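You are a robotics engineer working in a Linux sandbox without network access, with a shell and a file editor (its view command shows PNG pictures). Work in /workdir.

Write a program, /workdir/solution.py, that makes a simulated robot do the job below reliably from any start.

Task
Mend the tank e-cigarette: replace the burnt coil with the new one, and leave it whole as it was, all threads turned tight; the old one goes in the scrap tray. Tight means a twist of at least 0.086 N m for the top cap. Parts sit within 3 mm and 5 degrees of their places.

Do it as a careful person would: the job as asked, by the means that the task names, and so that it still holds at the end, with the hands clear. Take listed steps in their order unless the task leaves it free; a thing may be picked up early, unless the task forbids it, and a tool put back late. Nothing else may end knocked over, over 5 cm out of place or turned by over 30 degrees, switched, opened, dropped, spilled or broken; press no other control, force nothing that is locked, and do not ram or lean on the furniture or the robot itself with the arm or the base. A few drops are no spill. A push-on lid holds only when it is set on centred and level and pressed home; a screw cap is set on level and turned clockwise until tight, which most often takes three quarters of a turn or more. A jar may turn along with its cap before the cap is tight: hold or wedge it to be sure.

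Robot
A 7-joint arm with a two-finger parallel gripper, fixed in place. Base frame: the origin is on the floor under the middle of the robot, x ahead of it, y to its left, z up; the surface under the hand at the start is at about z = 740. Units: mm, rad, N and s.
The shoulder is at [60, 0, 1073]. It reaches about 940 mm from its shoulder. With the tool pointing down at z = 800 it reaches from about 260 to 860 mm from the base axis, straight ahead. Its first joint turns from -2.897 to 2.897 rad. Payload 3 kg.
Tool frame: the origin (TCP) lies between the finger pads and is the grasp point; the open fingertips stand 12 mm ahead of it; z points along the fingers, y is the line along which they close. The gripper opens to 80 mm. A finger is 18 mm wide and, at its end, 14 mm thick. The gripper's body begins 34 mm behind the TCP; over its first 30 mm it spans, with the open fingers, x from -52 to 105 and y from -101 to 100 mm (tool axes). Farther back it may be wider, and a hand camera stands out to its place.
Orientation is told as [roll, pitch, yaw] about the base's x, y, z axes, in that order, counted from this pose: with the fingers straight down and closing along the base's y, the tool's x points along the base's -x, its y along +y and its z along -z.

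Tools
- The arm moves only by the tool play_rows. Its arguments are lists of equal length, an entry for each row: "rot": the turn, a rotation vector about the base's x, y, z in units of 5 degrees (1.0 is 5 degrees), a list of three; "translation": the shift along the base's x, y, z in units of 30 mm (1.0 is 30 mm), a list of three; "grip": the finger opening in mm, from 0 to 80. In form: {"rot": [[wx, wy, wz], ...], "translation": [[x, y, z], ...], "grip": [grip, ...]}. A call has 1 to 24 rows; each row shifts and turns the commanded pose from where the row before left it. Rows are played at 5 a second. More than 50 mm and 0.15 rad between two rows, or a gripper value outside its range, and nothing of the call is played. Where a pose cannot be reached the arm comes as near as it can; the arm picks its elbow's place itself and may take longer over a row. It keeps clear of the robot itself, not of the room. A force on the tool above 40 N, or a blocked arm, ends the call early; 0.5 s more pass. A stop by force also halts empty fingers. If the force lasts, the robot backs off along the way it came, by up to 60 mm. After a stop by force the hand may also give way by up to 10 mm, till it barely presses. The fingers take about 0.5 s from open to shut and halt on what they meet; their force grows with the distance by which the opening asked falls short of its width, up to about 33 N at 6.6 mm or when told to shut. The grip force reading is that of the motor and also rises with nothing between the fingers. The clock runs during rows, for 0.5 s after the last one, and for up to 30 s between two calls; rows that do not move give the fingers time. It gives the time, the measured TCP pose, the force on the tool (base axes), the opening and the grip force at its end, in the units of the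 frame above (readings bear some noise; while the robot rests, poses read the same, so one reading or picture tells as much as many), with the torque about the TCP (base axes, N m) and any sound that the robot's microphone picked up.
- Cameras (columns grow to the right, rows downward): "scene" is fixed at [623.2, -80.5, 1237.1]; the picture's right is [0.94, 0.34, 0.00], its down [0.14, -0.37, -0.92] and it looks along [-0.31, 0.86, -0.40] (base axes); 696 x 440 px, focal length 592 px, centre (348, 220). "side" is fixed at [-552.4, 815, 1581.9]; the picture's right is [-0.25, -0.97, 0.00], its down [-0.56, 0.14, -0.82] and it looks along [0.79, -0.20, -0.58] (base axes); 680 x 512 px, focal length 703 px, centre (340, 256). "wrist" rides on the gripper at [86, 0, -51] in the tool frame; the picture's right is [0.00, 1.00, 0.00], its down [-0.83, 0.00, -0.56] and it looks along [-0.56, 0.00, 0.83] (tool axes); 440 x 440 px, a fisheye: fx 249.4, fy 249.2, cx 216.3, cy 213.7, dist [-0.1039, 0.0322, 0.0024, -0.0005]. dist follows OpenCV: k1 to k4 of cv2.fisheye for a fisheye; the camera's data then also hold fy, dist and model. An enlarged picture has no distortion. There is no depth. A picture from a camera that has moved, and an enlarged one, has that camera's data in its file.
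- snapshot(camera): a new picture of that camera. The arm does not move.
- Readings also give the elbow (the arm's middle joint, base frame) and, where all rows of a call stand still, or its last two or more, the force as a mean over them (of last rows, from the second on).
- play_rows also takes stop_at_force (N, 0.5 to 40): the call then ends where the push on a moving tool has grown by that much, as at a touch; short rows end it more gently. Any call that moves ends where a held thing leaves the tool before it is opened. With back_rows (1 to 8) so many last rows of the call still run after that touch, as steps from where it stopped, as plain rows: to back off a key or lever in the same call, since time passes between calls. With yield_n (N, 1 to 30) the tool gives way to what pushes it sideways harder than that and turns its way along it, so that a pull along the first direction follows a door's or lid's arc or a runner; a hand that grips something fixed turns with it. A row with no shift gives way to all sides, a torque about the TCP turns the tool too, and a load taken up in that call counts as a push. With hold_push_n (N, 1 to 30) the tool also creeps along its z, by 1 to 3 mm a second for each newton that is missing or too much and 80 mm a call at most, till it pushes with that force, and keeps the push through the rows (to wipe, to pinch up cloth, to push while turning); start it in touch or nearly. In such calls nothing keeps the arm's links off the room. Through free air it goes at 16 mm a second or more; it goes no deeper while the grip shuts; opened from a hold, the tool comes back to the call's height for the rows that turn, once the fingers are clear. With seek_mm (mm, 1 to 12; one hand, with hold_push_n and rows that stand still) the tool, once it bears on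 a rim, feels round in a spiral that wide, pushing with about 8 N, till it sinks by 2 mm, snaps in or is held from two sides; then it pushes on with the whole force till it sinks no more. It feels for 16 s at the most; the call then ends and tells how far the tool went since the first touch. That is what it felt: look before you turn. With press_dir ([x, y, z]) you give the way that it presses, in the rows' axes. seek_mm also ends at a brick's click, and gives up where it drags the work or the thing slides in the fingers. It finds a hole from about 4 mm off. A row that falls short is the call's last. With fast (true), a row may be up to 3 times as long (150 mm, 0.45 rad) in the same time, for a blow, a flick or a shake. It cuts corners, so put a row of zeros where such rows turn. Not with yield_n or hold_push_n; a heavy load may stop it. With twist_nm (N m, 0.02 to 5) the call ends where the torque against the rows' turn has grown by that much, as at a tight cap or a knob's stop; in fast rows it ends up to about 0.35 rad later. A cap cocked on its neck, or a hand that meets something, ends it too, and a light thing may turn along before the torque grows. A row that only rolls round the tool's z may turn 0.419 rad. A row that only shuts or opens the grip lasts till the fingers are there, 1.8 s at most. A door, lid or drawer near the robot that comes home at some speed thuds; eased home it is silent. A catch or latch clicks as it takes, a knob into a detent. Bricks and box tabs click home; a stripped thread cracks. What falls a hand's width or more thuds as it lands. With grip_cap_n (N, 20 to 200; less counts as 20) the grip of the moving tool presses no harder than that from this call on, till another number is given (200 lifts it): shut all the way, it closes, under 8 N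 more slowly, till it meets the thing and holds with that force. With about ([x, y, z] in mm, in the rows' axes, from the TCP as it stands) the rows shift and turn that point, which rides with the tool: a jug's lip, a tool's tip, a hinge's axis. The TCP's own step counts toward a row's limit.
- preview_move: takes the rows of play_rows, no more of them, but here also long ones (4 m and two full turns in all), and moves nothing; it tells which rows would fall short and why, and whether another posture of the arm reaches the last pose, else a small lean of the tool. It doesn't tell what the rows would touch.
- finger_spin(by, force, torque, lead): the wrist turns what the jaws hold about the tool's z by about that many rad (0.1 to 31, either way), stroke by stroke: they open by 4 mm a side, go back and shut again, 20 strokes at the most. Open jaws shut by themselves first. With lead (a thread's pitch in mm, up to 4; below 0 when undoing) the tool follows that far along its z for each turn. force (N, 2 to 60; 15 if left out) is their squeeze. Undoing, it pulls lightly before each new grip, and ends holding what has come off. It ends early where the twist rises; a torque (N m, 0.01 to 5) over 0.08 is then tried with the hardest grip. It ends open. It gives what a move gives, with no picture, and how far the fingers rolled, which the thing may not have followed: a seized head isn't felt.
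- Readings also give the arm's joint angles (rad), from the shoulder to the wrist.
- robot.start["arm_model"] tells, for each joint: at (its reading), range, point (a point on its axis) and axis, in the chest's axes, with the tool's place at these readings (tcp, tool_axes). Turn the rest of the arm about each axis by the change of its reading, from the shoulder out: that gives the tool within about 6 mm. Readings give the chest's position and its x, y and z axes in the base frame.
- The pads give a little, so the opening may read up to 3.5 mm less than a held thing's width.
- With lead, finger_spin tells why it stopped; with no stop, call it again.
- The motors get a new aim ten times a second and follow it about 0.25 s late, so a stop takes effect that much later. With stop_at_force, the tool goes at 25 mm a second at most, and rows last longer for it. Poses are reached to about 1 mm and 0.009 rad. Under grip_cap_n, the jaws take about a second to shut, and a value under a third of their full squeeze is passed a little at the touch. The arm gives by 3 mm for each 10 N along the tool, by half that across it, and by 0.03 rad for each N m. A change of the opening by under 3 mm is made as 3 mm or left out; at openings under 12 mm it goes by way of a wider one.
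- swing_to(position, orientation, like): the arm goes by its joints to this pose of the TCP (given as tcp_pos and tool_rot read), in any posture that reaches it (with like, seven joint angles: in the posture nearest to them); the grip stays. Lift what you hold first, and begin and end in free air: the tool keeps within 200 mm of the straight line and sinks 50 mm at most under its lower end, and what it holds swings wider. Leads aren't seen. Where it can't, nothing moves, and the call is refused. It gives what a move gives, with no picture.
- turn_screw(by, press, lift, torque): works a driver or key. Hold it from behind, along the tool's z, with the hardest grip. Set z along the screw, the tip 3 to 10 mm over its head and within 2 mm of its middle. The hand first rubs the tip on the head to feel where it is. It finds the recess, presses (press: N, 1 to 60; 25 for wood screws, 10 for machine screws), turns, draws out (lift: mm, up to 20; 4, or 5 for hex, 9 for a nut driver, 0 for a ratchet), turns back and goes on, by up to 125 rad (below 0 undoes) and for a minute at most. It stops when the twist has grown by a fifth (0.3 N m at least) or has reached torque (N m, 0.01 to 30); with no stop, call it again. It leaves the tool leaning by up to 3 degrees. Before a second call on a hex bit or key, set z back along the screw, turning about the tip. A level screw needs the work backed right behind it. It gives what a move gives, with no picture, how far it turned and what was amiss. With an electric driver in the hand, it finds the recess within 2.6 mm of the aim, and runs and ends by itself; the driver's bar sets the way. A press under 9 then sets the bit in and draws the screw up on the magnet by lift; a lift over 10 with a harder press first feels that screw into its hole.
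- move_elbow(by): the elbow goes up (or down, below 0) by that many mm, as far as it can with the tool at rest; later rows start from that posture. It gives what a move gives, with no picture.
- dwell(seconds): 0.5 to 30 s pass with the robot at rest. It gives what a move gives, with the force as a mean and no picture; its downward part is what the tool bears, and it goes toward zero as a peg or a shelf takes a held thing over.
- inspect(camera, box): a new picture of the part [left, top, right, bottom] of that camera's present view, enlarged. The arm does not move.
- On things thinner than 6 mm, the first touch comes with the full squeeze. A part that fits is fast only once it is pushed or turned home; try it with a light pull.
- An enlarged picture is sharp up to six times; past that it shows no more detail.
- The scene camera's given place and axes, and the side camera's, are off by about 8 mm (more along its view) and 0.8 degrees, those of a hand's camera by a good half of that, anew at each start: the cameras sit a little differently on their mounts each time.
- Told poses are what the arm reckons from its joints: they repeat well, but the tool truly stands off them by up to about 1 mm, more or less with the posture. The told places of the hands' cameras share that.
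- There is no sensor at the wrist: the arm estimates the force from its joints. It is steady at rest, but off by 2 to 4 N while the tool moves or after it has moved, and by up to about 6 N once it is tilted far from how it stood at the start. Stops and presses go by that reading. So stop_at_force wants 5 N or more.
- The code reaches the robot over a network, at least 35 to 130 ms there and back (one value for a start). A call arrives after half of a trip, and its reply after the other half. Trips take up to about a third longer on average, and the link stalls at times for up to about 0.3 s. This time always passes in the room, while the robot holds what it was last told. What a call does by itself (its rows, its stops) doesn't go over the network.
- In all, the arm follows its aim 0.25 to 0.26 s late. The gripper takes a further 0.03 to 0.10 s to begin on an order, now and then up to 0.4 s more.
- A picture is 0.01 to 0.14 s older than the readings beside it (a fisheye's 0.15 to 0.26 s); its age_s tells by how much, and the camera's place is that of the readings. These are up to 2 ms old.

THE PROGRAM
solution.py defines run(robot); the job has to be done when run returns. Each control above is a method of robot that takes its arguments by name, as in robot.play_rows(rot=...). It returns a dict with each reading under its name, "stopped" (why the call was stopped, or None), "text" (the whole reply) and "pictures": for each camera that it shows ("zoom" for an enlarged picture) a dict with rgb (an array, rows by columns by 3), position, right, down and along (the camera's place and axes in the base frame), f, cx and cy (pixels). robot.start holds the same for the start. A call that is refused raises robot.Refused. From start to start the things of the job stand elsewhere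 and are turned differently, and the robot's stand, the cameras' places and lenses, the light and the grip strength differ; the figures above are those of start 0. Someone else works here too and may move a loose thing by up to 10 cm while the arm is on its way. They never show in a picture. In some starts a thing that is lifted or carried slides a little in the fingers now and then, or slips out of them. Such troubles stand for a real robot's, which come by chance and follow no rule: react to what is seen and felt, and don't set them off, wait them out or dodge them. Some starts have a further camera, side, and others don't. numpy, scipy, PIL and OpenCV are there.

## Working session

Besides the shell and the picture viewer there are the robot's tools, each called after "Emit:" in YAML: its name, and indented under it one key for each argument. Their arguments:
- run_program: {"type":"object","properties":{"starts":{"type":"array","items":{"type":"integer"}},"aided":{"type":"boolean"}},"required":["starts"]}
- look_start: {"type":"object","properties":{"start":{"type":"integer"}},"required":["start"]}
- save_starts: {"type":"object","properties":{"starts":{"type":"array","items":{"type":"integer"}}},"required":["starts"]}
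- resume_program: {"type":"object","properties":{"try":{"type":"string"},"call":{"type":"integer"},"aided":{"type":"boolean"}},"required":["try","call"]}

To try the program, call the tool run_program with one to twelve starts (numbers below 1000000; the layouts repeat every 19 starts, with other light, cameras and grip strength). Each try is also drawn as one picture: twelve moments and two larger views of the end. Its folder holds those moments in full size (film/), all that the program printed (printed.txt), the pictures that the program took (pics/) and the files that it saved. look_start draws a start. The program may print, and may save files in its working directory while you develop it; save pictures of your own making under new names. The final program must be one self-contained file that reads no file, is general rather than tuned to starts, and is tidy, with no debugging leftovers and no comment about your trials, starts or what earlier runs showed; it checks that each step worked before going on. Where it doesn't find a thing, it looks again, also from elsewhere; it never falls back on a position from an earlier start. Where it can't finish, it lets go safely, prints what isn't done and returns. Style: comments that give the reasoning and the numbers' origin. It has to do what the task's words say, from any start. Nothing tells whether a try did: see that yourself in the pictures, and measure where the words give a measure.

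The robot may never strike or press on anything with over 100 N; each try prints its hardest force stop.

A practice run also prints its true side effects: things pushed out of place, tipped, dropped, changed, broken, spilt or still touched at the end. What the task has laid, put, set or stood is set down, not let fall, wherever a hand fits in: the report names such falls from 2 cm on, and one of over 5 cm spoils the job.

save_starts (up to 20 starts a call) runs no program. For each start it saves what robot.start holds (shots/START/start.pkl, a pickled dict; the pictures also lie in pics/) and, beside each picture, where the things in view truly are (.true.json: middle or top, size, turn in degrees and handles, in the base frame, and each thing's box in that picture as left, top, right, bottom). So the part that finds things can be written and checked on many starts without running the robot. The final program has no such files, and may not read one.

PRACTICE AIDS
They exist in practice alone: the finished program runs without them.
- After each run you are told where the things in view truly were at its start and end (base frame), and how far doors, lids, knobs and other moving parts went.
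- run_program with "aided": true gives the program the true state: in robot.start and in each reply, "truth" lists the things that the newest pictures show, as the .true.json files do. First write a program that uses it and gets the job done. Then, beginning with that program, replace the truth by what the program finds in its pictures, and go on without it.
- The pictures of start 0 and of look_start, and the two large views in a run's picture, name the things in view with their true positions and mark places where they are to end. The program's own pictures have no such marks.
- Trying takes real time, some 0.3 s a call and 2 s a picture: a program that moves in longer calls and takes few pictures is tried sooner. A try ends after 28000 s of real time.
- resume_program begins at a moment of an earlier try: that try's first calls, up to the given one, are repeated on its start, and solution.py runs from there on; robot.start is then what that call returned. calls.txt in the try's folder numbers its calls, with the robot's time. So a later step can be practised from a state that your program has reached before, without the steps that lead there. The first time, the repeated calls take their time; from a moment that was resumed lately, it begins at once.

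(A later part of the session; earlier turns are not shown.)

```bash
cd /workdir; sed -n 420,900p src/prog.py
```

```text
    """
    step = max(0.5, reach / 14)
    blur = max(1.0, 0.6 * step * view.scale(guesses[0].foot))
    field = cv2.GaussianBlur(view.crests, (0, 0), blur) * np.float32(2.5 * blur)  # 1 on a clear edge
    grid = np.arange(-reach, reach + step / 2, step)
    shifts = np.dstack(np.meshgrid(grid, grid)).reshape(-1, 2) @ frame[:, :2].T
    found = []
    for guess in guesses:
        points, tangents, marks = model.drawing(guess, view, screen)
        if len(points) >= 30:
            nx, ny = view.normals(points, tangents)[1].T
            agree = sample(field, view.project(points + shifts[:, None])) * np.c_[nx * nx - ny * ny, 2 * nx * ny]
            score = np.clip(agree.sum(2), -0.3, 1).mean(1) + 0.3 * colour_share(view, marks, shifts)
            found.append((score.max(), guess.moved(shifts[score.argmax()])))
    return [pose for _, pose in sorted(found, key=lambda each: -each[0])]


def snap_to_edges(view, model, pose, frame, slack, screen):
    """Least squares on the nearest edges. slack: the shifts and turns to expect along frame's columns."""
    total, prior, scale = np.zeros(6), 1 / np.square(slack), view.scale(pose.foot)
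    for reach in np.maximum(2.0, scale * np.array([0.8, 0.6, 0.45, 0.35, 0.3])):
        points, tangents, marks = model.drawing(pose, view, screen)
        if len(points) < 30:
            return Fit(pose, 0.0, 0.0)
        px, normals = view.normals(points, tangents)
        gap, weight = view.edges(px, normals, reach)
        weight = weight * view.shows(px)
        moves = list(frame.T) + [np.cross(e, points - model.middle(pose)) for e in frame.T]
        J = np.array([((view.project(points + 1e-3 * m) - px) * normals).sum(1) / 1e-3 for m in moves]).T
        step = np.zeros(6)
        for _ in range(4):
            # Neighbouring points err together, so each counts as if it were good to 2 px only.
            w = weight / (1 + ((gap - J @ step) / (0.3 * reach)) ** 2) / 2 ** 2
            step = np.linalg.solve(J.T @ (w[:, None] * J) + np.diag(prior), J.T @ (w * gap) - prior * total)
        total += step
        pose = pose.moved(frame @ step[:3], turn(frame @ step[3:]), model.middle(pose))
    hit = (weight > 0.3) & (np.abs(gap - J @ step) < max(1.0, 0.13 * scale))
    return Fit(pose, hit.mean(), colour_share(view, marks, np.zeros((1, 3)))[0])


def best_fit(view, model, guesses, frame, reach, slack, screen):
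    """A coarse search, a fine one that also turns the best few a little, and then least squares."""
    fits = [Fit(guesses[0], 0.0, 0.0)]
    for rough in search(view, model, guesses, frame, reach, screen)[:4]:
        turned = [rough.moved(0, turn(a * slack[5] * frame[:, 2]), model.middle(rough)) for a in (0, -0.45, 0.45, -0.9, 0.9)]
        for pose in search(view, model, turned, frame, 3, screen)[:1]:
            fits.append(snap_to_edges(view, model, pose, frame, slack, screen))
    return max(fits, key=lambda fit: fit.edges + 0.3 * fit.colour)


def resting_poses(part, middle, floor):
    """Every way in which a part can rest on a level floor, with its middle over a point."""
    stands = Pose([*middle[:2], floor])
    poses = [stands] + ([] if part is GLASS else [Pose(stands.at(part.length), -UP)])
    for slope in part.slopes:
        for angle in np.arange(0, np.pi if part is GLASS else 2 * np.pi, np.pi / 18):
            axis = unit(heading(angle) + slope * UP)
            pose = Pose(middle - axis * part.length / 2, axis)
            poses.append(pose.moved(UP * (floor - part.surface(pose)[:, 2].min())))
    return poses


# ---------------------------------------------------------------- the arm and its camera

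def finger_boxes(opening):
    """Each finger is a pad, and a stem that flares outward behind it."""
    return [((-9, min(s * near, s * far), back), (9, max(s * near, s * far), front)) for s in (-1, 1)
            for near, far, back, front in ((opening / 2, opening / 2 + 14.3, -4, 12),
                                           (opening / 2 + 8, opening / 2 + 28, -34, -4))]


@lru_cache
def hand_points(opening):
    """Points on the outside of the hand, at most 8 mm apart."""
    points = []
    for low, high in PALM + CAMERA_AND_WRIST + finger_boxes(opening):
        grid = np.stack(np.meshgrid(*[np.linspace(a, b, int((b - a) / 8) + 2) for a, b in zip(low, high)]), -1)
        points.append(grid[((grid == low) | (grid == high)).any(-1)])
    return np.concatenate(points)


class Arm:
    """Moves in terms of the TCP, a yaw and a pitch: the fingers always close along a level line."""

    def __init__(self, robot):
        self.robot, self.state = robot, robot.start
        self.grip = float(np.clip(self.opening, 0, 80))
        self.part = self.held = self.width = None  # what the fingers hold, its pose in tool axes, their opening
        self.slipped = set()
        self.yaw = 0.0
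        self.recount_yaw()

    @property
    def p(self):
        return np.array(self.state["tcp_pos"], float)

    @property
    def R(self):
        return Rotation.from_euler("xyz", self.state["tool_rot"]).as_matrix() @ tool_axes(0)

    @property
    def opening(self):
        return self.state["opening"]

    @property
    def pitch(self):
        return np.arctan2(-self.R[:, 2] @ heading(self.yaw), -self.R[2, 2])

    @property
    def carried(self):
        return self.held.moved(self.p, self.R)

    def recount_yaw(self):
        """Take the yaw's whole turns from the last joint, which reads 0 when the yaw is the arm's azimuth."""
        self.track_yaw(azimuth(self.p) - self.state["joint angles"][6])

    def track_yaw(self, about):
        self.yaw = wrap_near(np.arctan2(-self.R[0, 1], self.R[1, 1]), about)

    def way(self, corners, step=30.0):
        """Poses (TCP, yaw, pitch) along straight legs, each at most one row from the last."""
        poses = []
        for (p, *angles), (q, *to) in zip(corners, corners[1:]):
            # A row may turn 0.15 rad.
            rows = max(np.linalg.norm(q - p) / step, np.linalg.norm(np.subtract(to, angles)) / 0.13)
            for t in np.linspace(0, 1, int(rows) + 2)[1:]:
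                poses.append((p + t * (q - p), *(np.array(angles) + t * np.subtract(to, angles))))
        return poses

    def rows(self, poses):
        """The shifts and turns that lead through these poses."""
        path = [(self.p, self.R)] + [(p, tool_axes(yaw, pitch)) for p, yaw, pitch in poses]
        return ([q - p for (p, _), (q, _) in zip(path, path[1:])],
                [Rotation.from_matrix(Q @ R.T).as_rotvec() for (_, R), (_, Q) in zip(path, path[1:])])

    def in_units(self, shifts, turns):
        return dict(translation=(np.array(shifts) / 30).tolist(), rot=(np.array(turns) / np.radians(5)).tolist(),
                    grip=[self.grip] * len(shifts))

    def reaches(self, p, yaw, pitch):
        """Whether the arm can get to a pose, and to 60 mm above it."""
        here, above = (self.p, self.yaw, self.pitch), (p + 60 * UP, yaw, pitch)
        poses = [[a + t * (b - a) for a, b in zip(here, above)] for t in np.linspace(0, 1, 9)[1:]]
        rows = self.rows(poses + [(p, yaw, pitch)])
        return "would fall short" not in self.robot.preview_move(**self.in_units(*rows))

    def play(self, shifts, turns, **options):
        """One call of play_rows, from mm and rad. The fingers close up when a held part slips."""
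        self.state = self.robot.play_rows(**self.in_units(shifts, turns), **options)
        self.track_yaw(self.yaw + np.sum(turns, axis=0)[2] / 2)
        part, stopped = self.part, self.state["stopped"]
        if part and (self.opening < self.width - 4 or "left the tool" in (stopped or "")):
            self.slipped.add(part)
            # They may catch the cap by its mouthpiece, the middle of which lies 15 mm over their hold.
            self.hold(part if self.opening > 8 else None, self.held.moved(-15 * UP @ self.R))
            raise Mishap(f"the {part.name} slipped")
        return stopped

    def hold(self, part, pose):
        self.part, self.held, self.width = part, pose, self.opening

    def follow(self, poses, **options):
        """Go through these poses. Returns why the arm stopped early, or None."""
        # The arm lags by 0.25 s and a picture by as much again, so one still row ends the move.
        shifts, turns = self.rows(poses + poses[-1:])
        for k in range(0, len(shifts), 24):
            if self.play(shifts[k:k + 24], turns[k:k + 24], **options):
                return self.state["stopped"]
        return None

    def go(self, p, yaw=None, pitch=None, step=30.0, **options):
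        to = (np.array(p, float), self.yaw if yaw is None else yaw, self.pitch if pitch is None else pitch)
        return self.follow(self.way([(self.p, self.yaw, self.pitch), to], step), **options)

    def go_exactly(self, p, yaw, pitch, within):
        """Friction in the joints leaves up to 1 mm of a move undone; ask again for what is missing."""
        for _ in range(6):
            askew = Rotation.from_matrix(self.R.T @ tool_axes(yaw, pitch)).magnitude()
            if np.linalg.norm((p - self.p) * [1, 1, 0.5]) < within and askew < 0.015:
                break
            self.go(p, yaw, pitch)
        if np.linalg.norm(p - self.p) > 3:
            raise Mishap("the hand can't get to its place")

    def lower(self, by, force, step=2.0):
        """Go straight down until the push grows by `force`; returns whether it did."""
        rows = min(24, int(by / step) + 1)
        return bool(self.play([-UP * by / rows] * rows, np.zeros((rows, 3)), stop_at_force=force))

    def set_grip(self, opening, **options):
        self.grip = float(opening)
        self.play(np.zeros((3, 3)), np.zeros((3, 3)), **options)

    def let_go(self, room=14):
        self.part = None
        self.set_grip(min(80, self.opening + room))

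    def let_down(self, by):
        """Lower whatever the fingers hold onto whatever is under it, and let go."""
        self.part = None
        self.lower(by, 8)
        self.let_go()

    def spin(self, **options):
        self.state = self.robot.finger_spin(**options)
        self.recount_yaw()
        return self.state["text"]


class Eye:
    """The hand's camera. Its pose is taken from the tool's, so that their common error drops out."""

    def __init__(self, arm):
        self.arm, self.robot = arm, arm.robot
        self.at, self.axes = CAMERA_AT, CAMERA_AXES
        self.room = None
        self.wide = self.robot.start["pictures"]["wrist"]  # the newest whole picture

    def view(self, pic, gain=None):
        return View(pic, self.arm.p + self.arm.R @ self.at, self.axes @ self.arm.R.T, gain)

    def snapshot(self):
        self.wide = self.robot.snapshot(camera="wrist")["pictures"]["wrist"]
        return self.view(self.wide)

    def zoom(self, points, margin):
        """An enlarged picture of some points and a margin, in mm, around them."""
        wide = self.view(self.wide)
        px = wide.project(points)
        size = wide.rgb.shape[0]
        half = np.ptp(px, axis=0).max() / 2 + margin * wide.scale(points.mean(0))
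        half = np.clip(half, size / 12, size / 2)  # past six times there is no more detail
        centre = np.clip((px.min(0) + px.max(0)) / 2, half, size - half)
        box = [int(v) for v in (*(centre - half), *(centre + half))]
        return self.view(self.robot.inspect(camera="wrist", box=box)["pictures"]["zoom"], wide.gain)

    def behind_hand(self, points):
        """Which points the fingers and the palm hide."""
        boxes = PALM_IN_SIGHT + finger_boxes(self.arm.opening)
        return behind_boxes((points - self.arm.p) @ self.arm.R, self.at, boxes)

    def calibrate(self):
        """The camera sits some 5 mm off its told place, more along its view; the fingers show by how much."""
        arm = self.arm
        arm.set_grip(44)
        tool, fingers = Pose(arm.p, arm.R[:, 2], arm.R[:, 1]), Fingers(arm.opening)
        for reach, depth in ((16, 27), (2, 1.5)):
            view = self.zoom(fingers.drawing(tool, None, None)[0], reach + 5)
            guesses = [tool.moved(d * view.axes[2]) for d in np.arange(-depth, depth + 0.1, 1.5)]
            fit = best_fit(view, fingers, guesses, view.axes.T, reach, [3, 3, 3, 0.005, 0.005, 0.005], None)
            if fit.edges < 0.65:
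                return False
            seen = np.c_[np.cross(fit.pose.side, fit.pose.axis), fit.pose.side, fit.pose.axis]
            self.at, self.axes = (view.eye - fit.pose.foot) @ seen, view.axes @ seen
        return True

    def locate(self, part, guesses, reach, tilt=0.02, strict=False):
        """The pose of a part that isn't in the hand, or None if it isn't within `reach` of a guess.

        tilt: by how much its axis may differ from the guess; strict: whether it might be something else.
        """
        arm = self.arm
        view = self.zoom(np.concatenate([part.surface(guess) for guess in guesses]), reach + 2)

        def screen(points):
            hidden = self.behind_hand(points)
            if arm.part:
                hidden |= arm.part.hides(arm.carried, points, view.eye)
            if self.room and part is not BASE:
                hidden |= BASE.hides(Pose(self.room.base), points, view.eye)
            return hidden

        fit = best_fit(view, part, guesses, np.eye(3), reach, [3, 3, 1, tilt, tilt, 0.1], screen)
        return fit.pose if (fit.certain if strict else fit.likely) else None

    def check_grip(self):
        """Measure how the part sits in the fingers; it can slide between the pads and turn about their line."""
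        arm, part = self.arm, self.arm.part
        view = self.zoom(part.surface(arm.carried), 7)
        frame, pads = arm.R[:, [0, 2, 1]], arm.p + arm.R @ GROOVES
        for reach, swing in ((4, 0.1), (12, 0.9)):
            guesses = [arm.carried.moved(0, turn(a * frame[:, 2]), pads) for a in np.arange(-swing, swing + 0.01, 0.1)]
            fit = best_fit(view, part, guesses, frame, reach, [2, 2, 0.5, 0.01, 0.01, 0.06], self.behind_hand)
            if fit.likely:
                arm.held = fit.pose.moved(-arm.R.T @ arm.p, arm.R.T)
                return
        arm.set_grip(0)  # a fresh reading tells whether it has just slipped
        raise Mishap(f"the {part.name} can't be made out in the fingers")


# ---------------------------------------------------------------- what stands on the table

class Room:
    """A map of the table around the tank, to keep the hand off things."""

    CELL, HALF = 2.0, 480.0
    LOW = 31.0  # the holder is the highest of the low things; the tray and the block are lower
    LEAN = 0.35  # the leaflet's board leans back by 0.5 mm for each mm of height
    # From the foot of the tank's base, with x along the battery. The holder's box has 4 mm to spare.
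    BATTERY = ((-15, -14, -BASE_HEIGHT), (33, 14, 0))
    HOLDER = ((-32, -31, -BASE_HEIGHT), (48, 31, LOW - BASE_HEIGHT))
    HEADINGS = [turn(a * UP) for a in np.radians(np.arange(0, 360, 5))]

    def __init__(self, base):
        self.base, self.corner = base, base[:2] - self.HALF
        steps = np.arange(0, 2 * self.HALF, self.CELL)
        self.cells = np.dstack([*np.meshgrid(self.corner[0] + steps, self.corner[1] + steps),
                                np.full((len(steps),) * 2, TABLE)])
        self.bare = np.zeros(self.cells.shape[:2], bool)
        self.to_tall = self.to_low = None
        self.votes = np.zeros(len(self.HEADINGS))  # for the way that the battery faces
        self.stack = CAP.top  # how high the tank stands over its base
        self.loose = {}  # the parts on the table, with their poses

    @property
    def facing(self):
        return self.HEADINGS[self.votes.argmax()]

    def distances(self, mask):
        outside, inside = (cv2.distanceTransform(m.astype(np.uint8), cv2.DIST_L2, 5) for m in (~mask, mask))
        return (outside - inside) * np.float32(self.CELL)

    def hidden(self, points, view, R, boxes):
        return behind_boxes((points - self.base) @ R, (view.eye - self.base) @ R, boxes)

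    def read(self, view, eye, colour):
        """Which cells a picture shows, and which of them in this colour."""
        px = view.project(self.cells)
        shown = view.shows(px) & ~eye.behind_hand(self.cells)
        return shown, shown & (sample(view.colours[colour], px) > 0.5)

    def add(self, view, eye):
        """Pictures from different places add up: a cell that one of them shows green is bare."""
        self.bare |= self.read(view, eye, "green")[1]
        # Only the leaflet's board and what lies past the table's edge are over 110 mm across.
        self.to_tall = self.distances(opened(~self.bare, 110 / self.CELL))
        self.to_low = self.distances(opened(~self.bare, 3))
        blue = self.cells[self.read(view, eye, "blue")[1] & (self.to_tall > 0)]
        self.votes += [self.hidden(blue, view, R, [self.BATTERY]).sum() for R in self.HEADINGS]

    def behind_cigarette(self, points, view, margin):
        tank = ((-13, -13, 0), (13, 13, self.stack))
        boxes = [np.add(box, [[-margin], [margin]]) for box in (self.BATTERY, tank)]
        return self.hidden(points, view, self.facing, [self.HOLDER, *boxes])

    def refresh(self, view, eye):
        """Loose things may have been moved: believe the newest picture, except behind the e-cigarette."""
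        shown, bare = self.read(view, eye, "green")
        self.bare = np.where(shown & ~self.behind_cigarette(self.cells, view, 4), bare, self.bare)
        self.to_low = self.distances(opened(~self.bare, 3))

    def forget(self, part, pose, view):
        """Clear the cells that a part covers or hides, and 6 mm for the blur, as it is about to be taken."""
        self.loose.pop(part, None)
        outline = (view.on_level(view.project(part.surface(pose)), TABLE)[:, :2] - self.corner) / self.CELL
        cover = cv2.fillConvexPoly(np.zeros(self.bare.shape, np.uint8), cv2.convexHull(outline.astype(np.int32)), 1)
        self.bare |= self.distances(cover > 0) < 6
        self.to_low = self.distances(opened(~self.bare, 3))

    def odd_spots(self, view, eye, part):
        """Points where something of a part's size lies on the table or in the tray, the likeliest first."""
        level = self.cells + part.radius * UP
        px = view.project(level)
        # A median over 70 mm wipes out small things and keeps the outlines of large ones.
        logs = np.log(sample(cv2.GaussianBlur(view.rgb, (0, 0), 0.7), px).clip(0, 255) + 6)
        r, g, b = (logs - cv2.medianBlur(np.uint8(45 * logs + 0.5), 35) / np.float32(45)).transpose(2, 0, 1)
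        solid = ramp(abs(r) + abs(g) + abs(b) + 2 * abs(r - g), 0.5, 1.1)
        # The tank's own parts don't count, nor what is hidden or, past 520 mm, under 6 px wide.
        unseen = (~view.shows(px) | eye.behind_hand(level) | (self.to_tall < 0) | self.behind_cigarette(level, view, 0)
                  | (np.linalg.norm(level - view.eye, axis=2) > 520))
        solid[unseen] = 0

        def around(image, radii):
            return cv2.GaussianBlur(image, (0, 0), radii * part.radius / self.CELL)

        if part is GLASS:  # seen from above it is just a faint amber ring
            thing = ramp(r - b, 0.04, 0.12) * ~unseen * (around(solid, 0.4) < 0.3)
            heat = around(thing, 0.8) - 1.3 * around(thing, 2.2) - around(solid, 1.5)
        else:
            tint = sample(view.colours[part.marks[0][0]], px)
            heat = (around(solid, 0.8) - 1.3 * around(solid, 2.2)) * (1 + 2 * around(tint * solid, 0.8))
        peaks = (heat == cv2.dilate(heat, np.ones((11, 11)))) & (heat > 0.02)
        return list(level[peaks][np.argsort(-heat[peaks])])

    def lookup(self, distances, points):
        return sample(distances, (np.reshape(points, (1, -1, 3))[..., :2] - self.corner) / self.CELL)[0]

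    def clearance(self, points, low_things=True):
        """The least distance from these points to anything that stands on the table."""
        def column(centre, radius, top):
            return np.maximum(np.linalg.norm((points - centre)[:, :2], axis=1) - radius, points[:, 2] - top)

        height = points[:, 2] - TABLE
        local = (points - self.base) @ self.facing
        gaps = [np.maximum(self.lookup(self.to_tall, points) + self.LEAN * height, height - 280),
                np.linalg.norm(local - np.clip(local, *self.BATTERY), axis=1),
                column(self.base, 13, self.base[2] + self.stack)]
        if low_things:
            gaps.append(np.maximum(self.lookup(self.to_low, points), height - self.LOW))
        for part, pose in self.loose.items():
            outside = part.surface(pose) - part.middle(pose)
            gaps.append(column(part.middle(pose), np.linalg.norm(outside[:, :2], axis=1).max(),
                               part.middle(pose)[2] + outside[:, 2].max()))
        return min(gap.min() for gap in gaps)

    def hand_clearance(self, p, yaw, pitch, opening, low_things=True):
        return self.clearance(p + hand_points(round(opening)) @ tool_axes(yaw, pitch).T, low_things)


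def batteries(view):
    """Places of blue patches of the battery's size, each with the share of green around it.

    The leaflet shows blue batteries too, but on white.
    """
    found = []
    for px in view.blobs("blue"):
        point = view.on_level(px.mean(0), TABLE + 0.75 * BASE_HEIGHT)[0]
        if np.isfinite(point).all() and 250 < np.hypot(*point[:2]) < 950:
            scale = view.scale(point)
            if 500 < len(px) / scale ** 2 < 5000:
                ring = px.mean(0) + np.array([[r * scale * heading(a)[:2] for a in np.arange(0, 6.2, 0.2)] for r in (50, 65)])
                found.append((sample(view.colours["green"], ring).mean(), point))
    return sorted((each for each in found if each[0] > 0.15), key=lambda each: -each[0])


# ---------------------------------------------------------------- the job

Grasp = namedtuple("Grasp", "swing pitch")  # swing: the hand's yaw, less the heading of a lying part's lower end


def stands(pose):
    return abs(pose.axis[2]) > 0.8


class Job:
    def __init__(self, robot):
        self.robot, self.arm = robot, Arm(robot)
        self.eye = Eye(self.arm)
        self.room = self.tray = None
        self.failed = []  # the poses of the hand in which it has tried in vain to take a part up
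        self.to_do = []

    def mend(self):
        steps = [("find the e-cigarette, the tray and the new coil", self.survey),
                 ("unscrew the top cap", lambda: self.take_off(CAP, self.park)),
                 ("lift off the glass", lambda: self.take_off(GLASS, self.park)),
                 ("put the burnt coil in the tray", self.scrap_old_coil),
                 ("push in the new coil", lambda: self.put_on(NEW_COIL)),
                 ("set the glass on", lambda: self.put_on(GLASS)),
                 ("screw the top cap tight, with its mouthpiece", self.close_tank)]
        self.to_do = [name for name, _ in steps]
        for name, step in steps:
            step()
            print("Done:", self.to_do.pop(0))

    def tries(self, what, attempt):
        """Run a step until it reports success."""
        for _ in range(TRIES):
            try:
                if attempt():
                    return
            except Mishap as mishap:
                print(f"While trying to {what}: {mishap}.")
                self.free_hand()
        raise Stuck(f"couldn't {what}")

    def free_hand(self):
        """Set down what the fingers hold, if anything, and rise clear."""
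        arm = self.arm
        for _ in range(2):
            if arm.part:
                with suppress(Mishap):
                    self.park()
        if arm.part:
            arm.let_down(max(1.0, arm.p[2] - TABLE - 14))
        arm.let_go()
        arm.go(arm.p + 45 * UP)

    # ---- getting about

    def travel(self, p, yaw, pitch=0.0):
```

```bash
cd /workdir; sed -n 900,1450p src/prog.py
```

```text
    def travel(self, p, yaw, pitch=0.0):
        """Go up, across and down, at the lowest height at which the hand and its load clear everything."""
        arm = self.arm
        body = hand_points(round(max(arm.grip, arm.opening)))
        if arm.part:
            body = np.r_[body, arm.part.surface(arm.held)]
        for level in np.arange(max(arm.p[2], p[2]), TABLE + 500, 10):
            start, end = np.r_[arm.p[:2], level], np.r_[p[:2], level]
            corners = [(start, arm.yaw, arm.pitch), (end, yaw, pitch)]
            if (arm.pitch > 1) != (pitch > 1):
                corners.insert(1, ((start + end) / 2, azimuth(p) + YAW_BEFORE_LEVEL, 0.0))
            across = [corners[0]] + arm.way(corners, step=12)
            if level > TABLE + 310 or all(self.room.clearance(q + body @ tool_axes(*angles).T) > 8 for q, *angles in across):
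                break
        if arm.follow(arm.way([(arm.p, arm.yaw, arm.pitch), *corners, (np.array(p, float), yaw, pitch)])):
            raise Mishap("the arm was stopped on its way")

    def overviews(self, centre):
        """Carry the camera to three places over a point, high above the leaflet's board."""
        for ahead, left in ((-110, 0), (20, 130), (20, -130)):
            yaw = azimuth(centre)
            p = np.r_[(centre + ahead * heading(yaw) + left * heading(yaw + np.pi / 2))[:2], TABLE + 320]
            if self.arm.p[2] < p[2] - 5:
                self.arm.go(np.r_[self.arm.p[:2], p[2]])
            if self.arm.pitch > 1:
                self.arm.go(self.arm.p, azimuth(self.arm.p) + YAW_BEFORE_LEVEL, 0.0)
            self.arm.go(p, yaw, 0.0, step=40)
            yield self.eye.snapshot()

    # ---- finding things

    def survey(self):
        pictures = self.robot.start["pictures"].values()
        views = [View(pic, pic["position"], [pic["right"], pic["down"], pic["along"]]) for pic in pictures]
        hints = sorted((each for view in views for each in batteries(view)), key=lambda each: -each[0])
        # Failing those, look along the arc that the arm reaches.
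        for hint in [point for _, point in hints[:4]] + [600 * heading(a) for a in (0.5, -0.3, 1.3, -1.1)]:
            if self.find_tank(hint):
                break
        else:
            raise Stuck("no e-cigarette in sight")
        for view in self.overviews(self.room.base):
            self.room.add(view, self.eye)
            self.spot_tray(view)
        # Open nothing before the spare is known to be there.
        self.find(NEW_COIL)
        # The hand's height is off by up to 1 mm. The cap as it sits now is the measure for all seats.
        found = self.on_tank(CAP)
        if not found:
            raise Stuck("the top cap can't be made out")
        self.room.base = found[1].foot - CAP.seat * UP

    def find_tank(self, hint):
        for view in self.overviews(hint):
            if not self.eye.calibrate():
                continue
            for _, point in batteries(view)[:2]:
                # The tank stands 9 mm off the battery's middle, and the blue patch gives that to 15 mm.
                cap = self.eye.locate(CAP, [Pose([*point[:2], TABLE + BASE_HEIGHT + CAP.seat])], 28, tilt=0.01)
                if cap:
                    self.room = self.eye.room = Room(np.r_[cap.foot[:2], TABLE + BASE_HEIGHT])
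                    return True
        return False

    def spot_tray(self, view):
        """Note the tray's outline if the picture shows the whole of it, 110 by 80 mm and 22 high."""
        for px in view.blobs("orange"):
            rim = view.on_level(px, TABLE + 15)
            if np.isfinite(rim).all():
                middle, sides, angle = cv2.minAreaRect(rim[:, :2].astype(np.float32))
                if 68 < min(sides) < 105 and 95 < max(sides) < 135 and np.hypot(*(middle - self.room.base[:2])) < 450:
                    self.tray = cv2.boxPoints((middle, (80, 110) if sides[0] < sides[1] else (110, 80), angle))
                    return True
        return False

    def in_tray(self, point):
        return self.tray is not None and cv2.pointPolygonTest(self.tray, point[:2].tolist(), False) > 0

    def on_table(self, part, point, reach, strict=False):
        """Look from here for a part that rests near a point. Returns its guise and its pose, or None."""
        for guise in guises(part):
            guesses = resting_poses(guise, point, TRAY_FLOOR if self.in_tray(point) else TABLE)
            pose = self.eye.locate(guise, guesses, reach, tilt=0.03, strict=strict)
            if pose:
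                return guise, pose
        return None

    def look_closely(self, part, point):
        """As on_table, from right above the point: from the arm's side, or else from left or right."""
        self.arm.grip = 60
        for swing in (0, 1.2, -1.2):
            yaw = azimuth(point) + swing
            hovers = [np.r_[point[:2], TABLE + height] for height in (150, 200, 250, 330)]
            self.travel(next((p for p in hovers if self.room.hand_clearance(p, yaw, 0, 60) > 8), hovers[-1]), yaw)
            found = self.on_table(part, point, 14, strict=True)
            if found:
                self.room.loose[found[0]] = found[1]
                return found
        return None

    def find(self, part):
        """Search the table for a part: first around the tank, then farther out."""
        room, yaw = self.room, azimuth(self.room.base)
        for centre in [room.base] + [room.base + 230 * heading(yaw + a) for a in (np.pi, 1.9, -1.9)]:
            others = [other.middle(pose) for other, pose in room.loose.items()]
            for view in self.overviews(centre):
                self.spot_tray(view)
                spots = [spot for spot in room.odd_spots(view, self.eye, part)
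                         if all(np.hypot(*(spot - other)[:2]) > 15 for other in others)]
                for spot in spots[:8]:
                    rough = self.on_table(part, spot, 0.4 * part.length + 4)
                    if rough:
                        found = self.look_closely(part, rough[0].middle(rough[1]))
                        if found:
                            return found
                        others.append(spot)
                        break
        raise Stuck(f"the {part.name} is nowhere in sight")

    def where(self, part):
        """Look where a part was last seen, or else search for it; the hand ends right above it."""
        last = [guise.middle(self.room.loose.pop(guise)) for guise in guises(part) if guise in self.room.loose]
        return (last and self.look_closely(part, last[0])) or self.find(part)

    def on_tank(self, part):
        """Hover over the tank and look for a part on it. Returns its guise and its pose, or None."""
        room = self.room
        room.stack = guises(part)[0].top + 5  # it may stand proud
        self.arm.grip = 44
        guesses = [Pose(room.base + (part.seat + rise) * UP) for rise in (0, 1.5, 3, 5)]
        for swing in (0, 0.6):
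            self.travel(room.base + (room.stack + 25) * UP, azimuth(room.base) + swing)
            for guise in guises(part):
                pose = self.eye.locate(guise, guesses, 5)
                if pose:
                    return guise, pose
        room.stack = part.after.top
        return None

    # ---- taking and setting down

    def hand_for(self, part, pose, grasp):
        """The TCP, yaw, pitch and opening for a grasp."""
        if stands(pose):
            pads, yaw = part.middle(pose) + (part.hold - part.length / 2) * UP, azimuth(pose.foot) + grasp.swing
        else:
            pads = pose.at(part.hold) if abs(np.sin(grasp.swing)) < 0.4 else part.middle(pose)
            yaw = np.arctan2(-pose.axis[1], -pose.axis[0]) + grasp.swing
        # The last joint's range is one full turn, with its middle 0.7 rad to the left of the arm.
        yaw = wrap_near(yaw, azimuth(pads) + 0.7)
        R = tool_axes(yaw, grasp.pitch)
        p, outside = pads - R @ GROOVES, part.surface(pose)
        # The fingertips stay 1.8 mm over the table: the hand's height is good to 1 mm, and the table is hard.
        p[2] += max(0.0, outside[:, 2].min() + 1.8 - (p + hand_points(0) @ R.T)[:, 2].min())
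        return p, yaw, grasp.pitch, np.ptp(outside @ R[:, 1]) + 14

    def choose_grasp(self, part, pose):
        """The plainest grasp that has room and is in reach. A part can go on the tank in the first one."""
        def oddness(grasp):
            askew = 0 if stands(pose) else abs(np.sin(2 * grasp.swing))
            return 0.1 * abs(grasp.swing) + 2 * abs(grasp.pitch) + 2 * askew

        def untried(p, yaw, pitch):
            return all(np.linalg.norm(p - q) > 12 or abs(yaw - y) > 0.6 or pitch != t for q, y, t, _ in self.failed)

        grasps = sorted((Grasp(k * np.pi / 12, pitch) for k in range(-11, 13) for pitch in (0, 0.25, -0.25, 0.5, -0.5)),
                        key=oddness)
        hands = {grasp: self.hand_for(part, pose, grasp) for grasp in grasps}
        # The map errs on the safe side, so in the end it is worth feeling the way down.
        for low_things, margin in ((True, 6), (True, 2), (False, 3)):
            for grasp, hand in hands.items():
                if (untried(*hand[:3]) and self.room.hand_clearance(*hand, low_things) > margin
                        and self.arm.reaches(*hand[:3])):
                    return grasp
        raise Stuck(f"the hand has no room to take the {part.name}")

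    def grab(self, part, pose, grasp):
        """Come down on a part from 40 mm above it, looking on the way, and shut the fingers."""
        arm = self.arm
        p, yaw, pitch, arm.grip = self.hand_for(part, pose, grasp)
        self.travel(p + 40 * UP, yaw, pitch)
        for above, reach in ((40, 10), (0, 4)):
            turned = [pose.moved(0, turn(a * UP), part.middle(pose)) for a in (-0.2, -0.1, 0.1, 0.2)]
            seen = self.eye.locate(part, [pose] + ([] if stands(pose) else turned), reach)
            # From low down the holder may hide it, but by then the fingers stand around it.
            if above and not seen:
                raise Mishap(f"the {part.name} isn't where it was")
            pose = seen or pose
            p, new_yaw, _, _ = self.hand_for(part, pose, grasp)
            yaw = wrap_near(new_yaw, yaw)
            if above:
                arm.go(np.r_[p[:2], arm.p[2]], yaw, pitch)
                if arm.lower(arm.p[2] - p[2] - 1, 9, step=5):
                    raise Mishap(f"the hand met something on its way down to the {part.name}")
        arm.go_exactly(p, yaw, pitch, 0.9)
        arm.set_grip(0, grip_cap_n=part.squeeze)
        # Shutting centres the part between the pads, and may square it to them either way.
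        held = pose.moved(-arm.R.T @ arm.p, arm.R.T)
        for keep in np.array([[1, 0, 1], [0, 1, 0], [1, 1, 1]]):
            axis = unit(held.axis * keep)
            squared = Pose(part.middle(held) * [1, 0, 1] - axis * part.length / 2, axis)
            if axis @ held.axis > 0.4 and -4 < arm.opening - np.ptp(part.surface(squared)[:, 1]) < 1.5:
                arm.hold(part, squared)
                return
        raise Mishap(f"the fingers missed the {part.name}")

    def pick_up(self, part):
        """Take a part from the table, as it lies. Returns whether it can go on the tank in this grasp."""
        part, pose = self.where(part)
        view = self.eye.snapshot()
        self.room.refresh(view, self.eye)
        self.room.forget(part, pose, view)
        if part is GLASS and not stands(pose) and self.choose_grasp(part, pose) != (0, 0):
            pose = part.flipped(pose)  # its ends are alike
        grasp = self.choose_grasp(part, pose)
        self.failed.append(self.hand_for(part, pose, grasp))
        self.grab(part, pose, grasp)
        self.failed.clear()
        self.arm.go(self.arm.p + 12 * UP)
        return grasp.pitch == 0 and (pose.axis[2] > 0.8 if stands(pose) else grasp.swing == 0)

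    def pitch_to_rest(self):
        """The hand's pitch at which the held part stands upright, lies level, or else will fall on its side."""
        x, y, z = self.arm.held.axis
        upright = np.arctan2(x, -z)
        if abs(y) > 0.7:
            return self.arm.pitch
        for pitch in (upright, wrap_near(upright - np.pi / 2, 0), wrap_near(upright + np.pi / 2, 0)):
            if abs(pitch) < 0.8:
                return pitch
        # It is upside down. It tips over from 0.5 rad, and the palm meets the table at 0.8.
        return 0.72

    def set_down(self, places, low_things=True):
        """Set the held part down at the first of these places where the hand has room."""
        arm, part = self.arm, self.arm.part
        self.eye.check_grip()
        pitch = self.pitch_to_rest()

        def hand_at(place, yaw):
            pose = arm.held.moved(0, tool_axes(yaw, pitch))
            return place - np.r_[part.middle(pose)[:2], part.surface(pose)[:, 2].min()]

        swings = [s * a for a in np.arange(0, 2, np.pi / 8) for s in (1, -1)]
        options = ((place, azimuth(place) + swing) for place in places for swing in swings)
        place, yaw = next(((place, yaw) for place, yaw in options if self.room.hand_clearance(
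            hand_at(place, yaw), yaw, pitch, arm.opening + 16, low_things) > 5), (None, None))
        if place is None:
            raise Mishap(f"there is no room to set the {part.name} down")
        self.travel(hand_at(place, yaw) + (12 if low_things else 30) * UP, yaw, pitch)
        self.eye.check_grip()
        pitch = self.pitch_to_rest()
        p = hand_at(place, yaw)
        arm.go(p + 10 * UP, yaw, pitch)
        for _ in range(3):
            # The reading may jump by 4 N as a move begins, which can end it early.
            arm.lower(arm.p[2] - p[2] + 1, 6)
            if arm.p[2] < p[2] + 1.5:
                break
        else:
            raise Mishap(f"something lies under the {part.name}")
        self.room.loose[part] = arm.carried
        arm.let_go()
        arm.go(arm.p + 40 * UP)

    def park(self):
        """Set the held part down on bare table near the tank, out of the way of what is still to come."""
        room, part = self.room, self.arm.part
        yaw = azimuth(room.base)
        if self.arm.pitch < 1:
            room.refresh(self.eye.snapshot(), self.eye)
        keep_off = [(other.middle(pose), 70) for other, pose in room.loose.items()]
        # Only the cap stands high enough to meet the palm as it takes a coil, or the level wrist.
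        keep_off += [(pose.foot, 135) for other, pose in room.loose.items() if {part, other} == {CAP, NEW_COIL}]
        if part is CAP:
            keep_off += [(room.base - back * heading(yaw + LEVEL_YAW + np.pi), 80) for back in (120, 200, 280)]
        near = 100 if stands(self.arm.carried) else 160  # a lying part may have to be taken at any yaw
        places = [np.r_[(room.base + r * heading(yaw + np.pi + s * a))[:2], TABLE]
                  for r in range(near, 300, 25) for a in np.arange(0, 1.8, 0.25) for s in (-1, 1)]
        self.set_down([p for p in places if room.lookup(room.to_low, p)[0] > 35
                       and all(np.linalg.norm((p - q)[:2]) > gap for q, gap in keep_off)])

    # ---- taking the tank apart

    def take_off(self, part, put_away):
        def attempt():
            found = self.on_tank(part)
            if not found:
                return self.where(part)  # it got away in a mishap
            self.room.base[:2] = found[1].foot[:2]  # the battery has some play in its holder
            self.lift_off(*found)
            put_away()
            return True

        self.tries(f"take off the {part.name}", attempt)

    def off_seat(self, part, pose):
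        return pose.foot - (self.room.base + part.seat * UP)

    def lift_off(self, part, pose):
        """Take a part that is on the tank, free it and lift it 10 mm clear."""
        arm, room = self.arm, self.room
        self.grab(part, pose, Grasp(0, 0))
        try:
            if part in CAPS:
                # One that stands proud is off its thread, though it may be cocked on the thread's start.
                free = (self.off_seat(part, pose)[2] > 1.2 and self.twist_out()) or self.unscrew()
            else:
                free = (part is GLASS and self.comes_free(8)) or self.twist_out()
            if not free:
                raise Mishap(f"the {part.name} holds on")
            arm.go(arm.p + (room.base[2] + part.after.top + 10 - arm.carried.foot[2]) * UP, step=10)
            self.eye.check_grip()
        except Mishap:
            if arm.part:  # it is still over its place, and is best put back
                arm.let_down(40)
            raise
        room.stack = part.after.top

    def comes_free(self, lift):
        """Lift the held part and see whether it is off its seat and the rest stays down; if not, set it back.

        The battery stands loose in its holder, 25 mm deep, and comes along with a part that holds on.
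        """
        arm, below = self.arm, landmark(self.arm.part)
        arm.go(arm.p + lift * UP, step=4)
        at_rest = self.room.base + below.seat * UP
        seen = self.eye.locate(below, [Pose(at_rest + rise * UP) for rise in range(12)], 2)
        if seen and seen.foot[2] < at_rest[2] + 2.5:
            return True
        arm.lower(12, 6, step=1.0)
        return False

    def unscrew(self):
        """The thread is 2.5 turns long. finger_spin's light pull may lift the battery and end it early."""
        arm = self.arm
        part, arm.part = arm.part, None
        if "come off" not in arm.spin(by=-20, force=25, lead=-THREAD_PITCH):
            return False
        arm.set_grip(0, grip_cap_n=part.squeeze)
        arm.hold(part, arm.held)
        return self.comes_free(5)

    def twist_out(self):
        """Free a part from an O-ring that holds more than the battery weighs.

        Twisted to and fro under a slight lift, a coil creeps out by 2 mm a rad.
        """
        arm = self.arm
        p, yaw = arm.p, arm.yaw
        for stroke in range(1, 9):
            arm.go(p + min(1.5 + stroke, 8) * UP, yaw + stroke % 2, 0.0)
        return self.comes_free(0)

    def look_at_tray(self, pitch=0.0):
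        """The tray is loose, so look at it afresh from close by. Returns its middle."""
        def look():
            middle = self.tray.mean(0)
            self.travel(np.r_[middle, max(self.arm.p[2], TABLE + 130)], azimuth(middle), pitch)
            return self.spot_tray(self.eye.snapshot())

        if self.tray is None or not look():
            if not any(self.spot_tray(view) for view in self.overviews(self.room.base)):
                raise Stuck("the scrap tray is nowhere in sight")
            look()
        return np.r_[self.tray.mean(0), TRAY_FLOOR]

    def into_tray(self):
        middle = self.look_at_tray(self.pitch_to_rest())
        # The arm reaches 785 mm from its shoulder here, and the fingers have 16 mm to spare in the tray.
        nearer = np.clip(np.linalg.norm(middle[:2] - SHOULDER) - 785, 0, 16)
        self.set_down([middle - nearer * heading(azimuth(middle))], low_things=False)

    def scrap_old_coil(self):
        def lies_in_tray():
            return self.in_tray(OLD_COIL.middle(self.room.loose[OLD_COIL]))

        def attempt():
            self.look_at_tray()
            if OLD_COIL in self.room.loose and lies_in_tray() or self.where(OLD_COIL) and lies_in_tray():
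                return True
            self.pick_up(OLD_COIL)
            self.into_tray()
            return False

        self.take_off(OLD_COIL, self.into_tray)
        self.tries("put the burnt coil in the tray", attempt)

    # ---- building the tank up

    def put_on(self, part, maybe_on=False, fast=False):
        """Work on a part until it has been pushed or turned home ("fast") and is seen to sit right."""
        def attempt():
            nonlocal maybe_on, fast
            found = self.on_tank(part) if maybe_on else None
            if found and fast and self.seated(*found):
                return True
            loose, fast, maybe_on = not fast, False, bool(found)
            if found and loose:
                self.grab(*found, Grasp(0, 0))
                self.push_home(self.room.base[2] + part.seat)
            else:
                if found:
                    self.lift_off(*found)
                elif not self.pick_up(part):
                    self.park()
                    return False
                maybe_on = True
                self.mount()
            fast = self.finish()
            return False

        self.tries(f"put the {part.name} on", attempt)
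        self.room.stack = part.top

    def seated(self, part, pose):
        """Whether a part sits as it did before, well within the 3 mm and 5 degrees that the task allows.

        Heights read true to 0.7 mm. A coil that isn't pushed home stands 4 mm proud, a cocked cap 2 mm.
        """
        off = self.off_seat(part, pose)
        return np.hypot(*off[:2]) < 2.5 and off[2] < (1.1 if part in CAPS else 1.5) and pose.axis[2] > np.cos(0.07)

    def mount(self):
        """Bring the held part over the tank, line it up by sight and lower it home."""
        arm, room, eye, part = self.arm, self.room, self.eye, self.arm.part
        below = landmark(part)

        def hand_at(foot):
            pitch = np.arctan2(arm.held.axis[0], -arm.held.axis[2])
            yaw = azimuth(foot) + (LEVEL_YAW if pitch > 1 else 0)
            return foot - tool_axes(yaw, pitch) @ arm.held.foot, yaw, pitch

        eye.check_grip()
        # From 30 mm over the stack the camera sees its top past the held part.
        self.travel(*hand_at(room.base + (room.stack + 30) * UP))
        for _ in range(3):
            arm.go(*hand_at(room.base + (room.stack + 30) * UP))
            seen = eye.locate(below, [Pose(room.base + below.seat * UP)], 5, tilt=0.01)
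            if seen is None:
                raise Mishap(f"the {below.name} can't be made out under the {part.name}")
            base = seen.foot - below.seat * UP
            arm.go(*hand_at(base + (room.stack + 4) * UP))
            eye.check_grip()
            arm.go_exactly(*hand_at(base + (room.stack + 4) * UP), 0.5)
            if self.push_home(base[2] + part.seat):
                return
        raise Mishap(f"the {part.name} doesn't go home")

    def push_home(self, seat):
        """Lower the held part toward a height; returns whether it has gone in far enough to stay."""
        arm, part = self.arm, self.arm.part
        if part in CAPS:
            seat += 2.3  # it comes to rest on the start of its thread
        # A push fit's O-ring takes some 12 N. The arm gives by 3 mm for each 10 N.
        for force in (7, 7) if part in (GLASS, *CAPS) else (15, 25):
            arm.lower(arm.carried.foot[2] - seat + force / 3, force, step=1.0)
            if arm.carried.foot[2] < seat + 1.3:
                return True
        return part not in CAPS and arm.carried.foot[2] < seat + 4.5

    def finish(self):
        """Let go of a part that is in its place, screwing a cap tight first. Returns whether it is fast."""
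        arm, is_cap = self.arm, self.arm.part in CAPS
        # Only a hand that points down along the cap can turn it.
        if not is_cap or abs(arm.pitch) > 0.03:
            arm.let_go()
            arm.go(arm.p + 25 * UP)
            return not is_cap
        arm.part = None  # finger_spin ends open
        tight = any("twist at the wrist rose" in arm.spin(by=20, force=25, torque=TIGHT, lead=THREAD_PITCH)
                    for _ in range(2))
        if not tight:
            raise Mishap("the cap turns without getting tight")
        arm.set_grip(44)
        return True

    def close_tank(self):
        self.put_on(CAP)
        # A cap that fell, or was caught by its mouthpiece, may have it loose or lost.
        self.put_on(MOUTHPIECE, maybe_on=True, fast=CAP not in self.arm.slipped)

    def stand_clear(self):
        self.free_hand()
        self.arm.go(np.r_[self.arm.p[:2], max(self.arm.p[2], TABLE + 300)])


def run(robot):
    job = Job(robot)
    try:
        job.mend()
    except Exception as reason:  # whatever it is, the hand must still let go safely
        print(f"Stopped: {reason}. Not done: {'; '.join(job.to_do)}.")
    with suppress(robot.Refused):
        job.stand_clear()
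```

```bash
cd /workdir; cat dev/t8.py; cat dev/debug.py; cat dev/mk.sh; ls runs/039_start508 | head -80; ls runs | tail -20
```

```text
"""replay logged fits; print those whose outcome changes"""
import sys,time; sys.path.insert(0,'dev'); from rp import *
def replay(d):
    v=view_of(d); e=eye_of(d); part=PARTS.get(d['name'])
    if part is None: return None
    inhand=d['slack'][0]==2
    def screen(points):
        h=e.behind_hand(points)
        if not inhand:
            if e.arm.part: h|=e.arm.part.hides(e.arm.carried,points,v.eye)
            if e.room and part is not BASE: h|=BASE.hides(Pose(e.room.base),points,v.eye)
        return h
    return best_fit(v,part,[Pose(*g) for g in d['guesses']],d['frame'],d['reach'],d['slack'],screen)
if __name__=='__main__':
  for f in sys.argv[1:]:
    d=L(f); fit=replay(d)
    if fit is None: continue
    dd=np.linalg.norm(fit.pose.foot-d['fit'][0])
    if max(fit.edges,d['edges'])>.33 and (abs(fit.edges-d['edges'])>.06 or dd>.4): print(f[5:],d['name'],len(d['guesses']),'%.2f/%.2f -> %.2f/%.2f moved %.1f'%(d['edges'],d['colour'],fit.edges,fit.colour,dd),fit.pose.foot)


# ======== development only ========
import time as _t
_N=[0]; _J=[None]
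import builtins as _b
def _log(*a):
    with open('log.txt','a') as f: _b.print(*a,file=f)
def print(*a):
    _log(*a)
    if not str(a[0]).startswith('Done'): _b.print(*a)
import pickle as _pk
_vi=View.__init__
def _vinit(self,pic,*a,**k):
    _vi(self,pic,*a,**k); self.raw=pic
View.__init__=_vinit
_ji=Job.__init__
def _jinit(self,robot):
    _J[0]=self; _ji(self,robot)
Job.__init__=_jinit
_bf=best_fit
def best_fit(view, model, guesses, frame, reach, slack, screen):
    t=_t.process_time(); fit=_bf(view, model, guesses, frame, reach, slack, screen); _N[0]+=1
    name=getattr(model,'name','fingers')
    _log('   fit%03d %-10s n=%d reach=%.0f foot %s axis %s edges %.2f colour %.2f  (%.1f px/mm, %.1fs)'%(_N[0],name,len(guesses),reach,fit.pose.foot.round(2),fit.pose.axis.round(3),fit.edges,fit.colour,view.scale(fit.pose.foot),_t.process_time()-t))
    im=(255*np.clip(view.rgb/220,0,1)**.75).astype(np.uint8)[:,:,::-1].copy()
    for p in view.project(model.drawing(fit.pose,view,screen)[0]):
        if abs(p).max()<2000: cv2.circle(im,tuple(np.round(p*16).astype(int)),12,(0,255,255),-1,cv2.LINE_AA,4)
    cv2.putText(im,'%d %s %.2f %.2f'%(_N[0],name,fit.edges,fit.colour),(4,434),0,.6,(255,255,255),2)
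    cv2.imwrite('fit%03d.jpg'%_N[0],im)
    j=_J[0]; a=j.arm; P=lambda q: None if q is None else (q.foot,q.axis,q.side)
    _pk.dump(dict(png=cv2.imencode('.png',view.raw['rgb'])[1],pic={k:v for k,v in view.raw.items() if k!='rgb'},eye=view.eye,axes=view.axes,gain=view.gain,name=name,
        guesses=[P(g) for g in guesses],frame=frame,reach=reach,slack=slack,fit=P(fit.pose),edges=fit.edges,colour=fit.colour,p=a.p,R=a.R,opening=a.opening,
        part=a.part and a.part.name,held=P(a.held),base=j.room and j.room.base,truth=dict(j.robot.truth),at=j.eye.at,cam=j.eye.axes),open('fit%03d.pkl'%_N[0],'wb'))
    return fit
class _Spy:
    def __init__(s,r): s.r=r; s.start=r.start; s.Refused=r.Refused; s.n=0; s.truth={}
    def __getattr__(s,k):
        f=getattr(s.r,k)
        def call(**a):
            r=f(**a); s.n+=1
            for t in r.get('truth') or []: s.truth[t['name']]=t
            if 'tcp_pos' in r and k not in('inspect','snapshot'):
                o={x:y for x,y in a.items() if x not in('rot','translation','grip')}
                extra=' '.join(l for l in r['text'].split('\n') if not l.startswith(('time_s','tcp_pos','tool_rot','wrist_force','torque','opening','gripper_force','joint','elbow','chest','mean force')))
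                _log('%3d t=%.0f %s n=%d %s p=%s q7=%.2f o=%.1f F=%s %s'%(s.n,r['time_s'],k[:6],len(a.get('grip',[])),o or '',r['tcp_pos'],r['joint angles'][6],r['opening'],r['wrist_force'],extra[:260]))
            return r
        return call
_cg=Eye.check_grip
def _check(self):
    _cg(self); _log('      held',self.arm.held.foot.round(2),self.arm.held.axis.round(3))
Eye.check_grip=_check
_cal=Eye.calibrate
def _calib(self):
    ok=_cal(self); _log('      camera',self.at.round(2),np.degrees(Rotation.from_matrix(self.axes@CAMERA_AXES.T).as_rotvec()).round(2),ok); return ok
Eye.calibrate=_calib
_add=Room.add
def _add2(self,view,eye):
    _add(self,view,eye); cv2.imwrite('map.png',np.dstack([(self.to_tall<0)*255,self.bare*120,(self.to_low<0)*200]).astype(np.uint8)[::-1])
Room.add=_add2
_mend=Job.mend
def _mend2(self):
    try: _mend(self)
    except (Stuck,Mishap): raise
    except Exception:
        import traceback; print(traceback.format_exc()); raise
Job.mend=_mend2
_run=run
def run(robot):
    np.set_printoptions(suppress=True)
    _run(_Spy(robot))
#!/bin/sh
cd /workdir; cat src/prog.py dev/debug.py > solution.py; python -c "import solution"
calls.txt
film
film.png
fit001.jpg
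fit001.pkl
fit002.jpg
fit002.pkl
fit003.jpg
fit003.pkl
fit004.jpg
fit004.pkl
fit005.jpg
fit005.pkl
fit006.jpg
fit006.pkl
fit007.jpg
fit007.pkl
fit008.jpg
fit008.pkl
fit009.jpg
fit009.pkl
fit010.jpg
fit010.pkl
fit011.jpg
fit011.pkl
fit012.jpg
fit012.pkl
fit013.jpg
fit013.pkl
fit014.jpg
fit014.pkl
fit015.jpg
fit015.pkl
fit016.jpg
fit016.pkl
fit017.jpg
fit017.pkl
fit018.jpg
fit018.pkl
fit019.jpg
fit019.pkl
fit020.jpg
fit020.pkl
fit021.jpg
fit021.pkl
fit022.jpg
fit022.pkl
fit023.jpg
fit023.pkl
fit024.jpg
fit024.pkl
fit025.jpg
fit025.pkl
fit026.jpg
fit026.pkl
fit027.jpg
fit027.pkl
fit028.jpg
fit028.pkl
fit029.jpg
fit029.pkl
fit030.jpg
fit030.pkl
fit031.jpg
fit031.pkl
fit032.jpg
fit032.pkl
fit033.jpg
fit033.pkl
fit034.jpg
fit034.pkl
fit035.jpg
fit035.pkl
fit036.jpg
fit036.pkl
fit037.jpg
fit037.pkl
fit038.jpg
fit038.pkl
fit039.jpg
037_start22
037_start24
037_start29
037_start501
037_start513
037_start519
037_start527
038_start24
039_start502
039_start503
039_start504
039_start505
039_start506
039_start507
039_start508
039_start509
039_start510
039_start511
039_start512
039_start514
```

```bash
cd /workdir; grep -n -i -B3 -A6 "can't be made out" runs/039_start508/log.txt | cut -c1-220 | head -60; echo ------; cat runs/039_start511/printed.txt | cut -c1-200 | head -40; cat dev/scan.py
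```

```text
110-   fit031 new coil   n=3 reach=4 foot [377.34 741.88 759.78] axis [-0.829  0.558 -0.026] edges 0.40 colour 0.98  (10.3 px/mm, 0.3s)
111-   fit032 new coil   n=19 reach=12 foot [380.86 746.56 757.64] axis [-0.832  0.554 -0.019] edges 0.33 colour 0.96  (9.7 px/mm, 0.7s)
112-118 t=208 play_r n=3  p=[368.2, 746.7, 766.5] q7=0.33 o=20.4 F=[0.3, 0.9, -0.6] 
113:While trying to put the new coil on: the new coil can't be made out in the fingers.
114-   fit033 new coil   n=3 reach=4 foot [377.6  742.54 759.5 ] axis [-0.831  0.554 -0.044] edges 0.69 colour 0.99  (10.2 px/mm, 0.3s)
115-      held [  0.02 -10.14   7.2 ] [0.015 0.999 0.043]
116-121 t=211 play_r n=8  p=[305.5, 640.6, 766.9] q7=0.21 o=20.3 F=[-0.1, -0.3, -0.1] 
117-   fit034 new coil   n=3 reach=4 foot [315.7  638.72 759.97] axis [-0.932  0.357 -0.059] edges 0.81 colour 0.93  (10.1 px/mm, 0.2s)
118-      held [ -0.14 -10.21   7.17] [0.019 0.998 0.059]
119-123 t=212 play_r n=2  p=[305.0, 641.4, 764.5] q7=0.21 o=20.3 F=[-1.5, 0.8, 1.6] 
------
While trying to put the top cap on: the top cap slipped.
While trying to put the top cap on: the top cap can't be made out in the fingers.
import sys,re,numpy as np
for run in sys.argv[1:]:
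    try: lines=open(run+'/log.txt').read().split('\n')
    except: lines=open(run+'/printed.txt').read().split('\n')
    last=None; notes=[]; mine={}; t=0
    for l in lines:
        m=re.match(r'\s*\d+ t=(\d+)',l)
        if m: t=int(m.group(1))
        if 'grip_cap_n' in l: last=None
        m=re.match(r'\s+held \[(.*?)\] \[(.*?)\] (\w+)',l)
        if m:
            h=np.array((m.group(1)+' '+m.group(2)).split(),float)
            if m.group(3)!='True': notes.append('t%d nofit'%t)
            elif last is not None and (np.linalg.norm(h[:3]-last[:3])>.7 or np.linalg.norm(h[3:]-last[3:])>.03): notes.append('t%d slid %s'%(t,(h-last).round(2)))
            last=h
        m=re.match(r'\s+fit(\d+) (\w+ ?\w*)\s+n=.*edges ([\d.]+) colour ([\d.]+)',l)
        if m and float(m.group(3))>(.47 if float(m.group(4))>.35 else .7):
            k=m.group(2).strip(); e,c=mine.get(k,(1,1)); mine[k]=(min(e,float(m.group(3))),min(c,float(m.group(4))))
        if 'heard' in l: notes.append('t%d %s'%(t,re.search(r'heard: (\w+)',l).group(1)))
        if 'out of reach' in l: notes.append('t%d reach'%t)
        if 'passed its limit' in l: notes.append('t%d FORCE'%t)
        if 'rolled' in l: notes.append('spin%s'%re.search(r'rolled: (\S+)',l).group(1)[:5])
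        if l.startswith('While') or l.startswith('Stopped'): notes.append('t%d %s'%(t,l.split(': ')[1][:50]))
    print(run.split('/')[-1],'|',', '.join(notes)[:600],'|',' '.join('%s %.2f/%.2f'%(k[:3],*v) for k,v in mine.items()))
```

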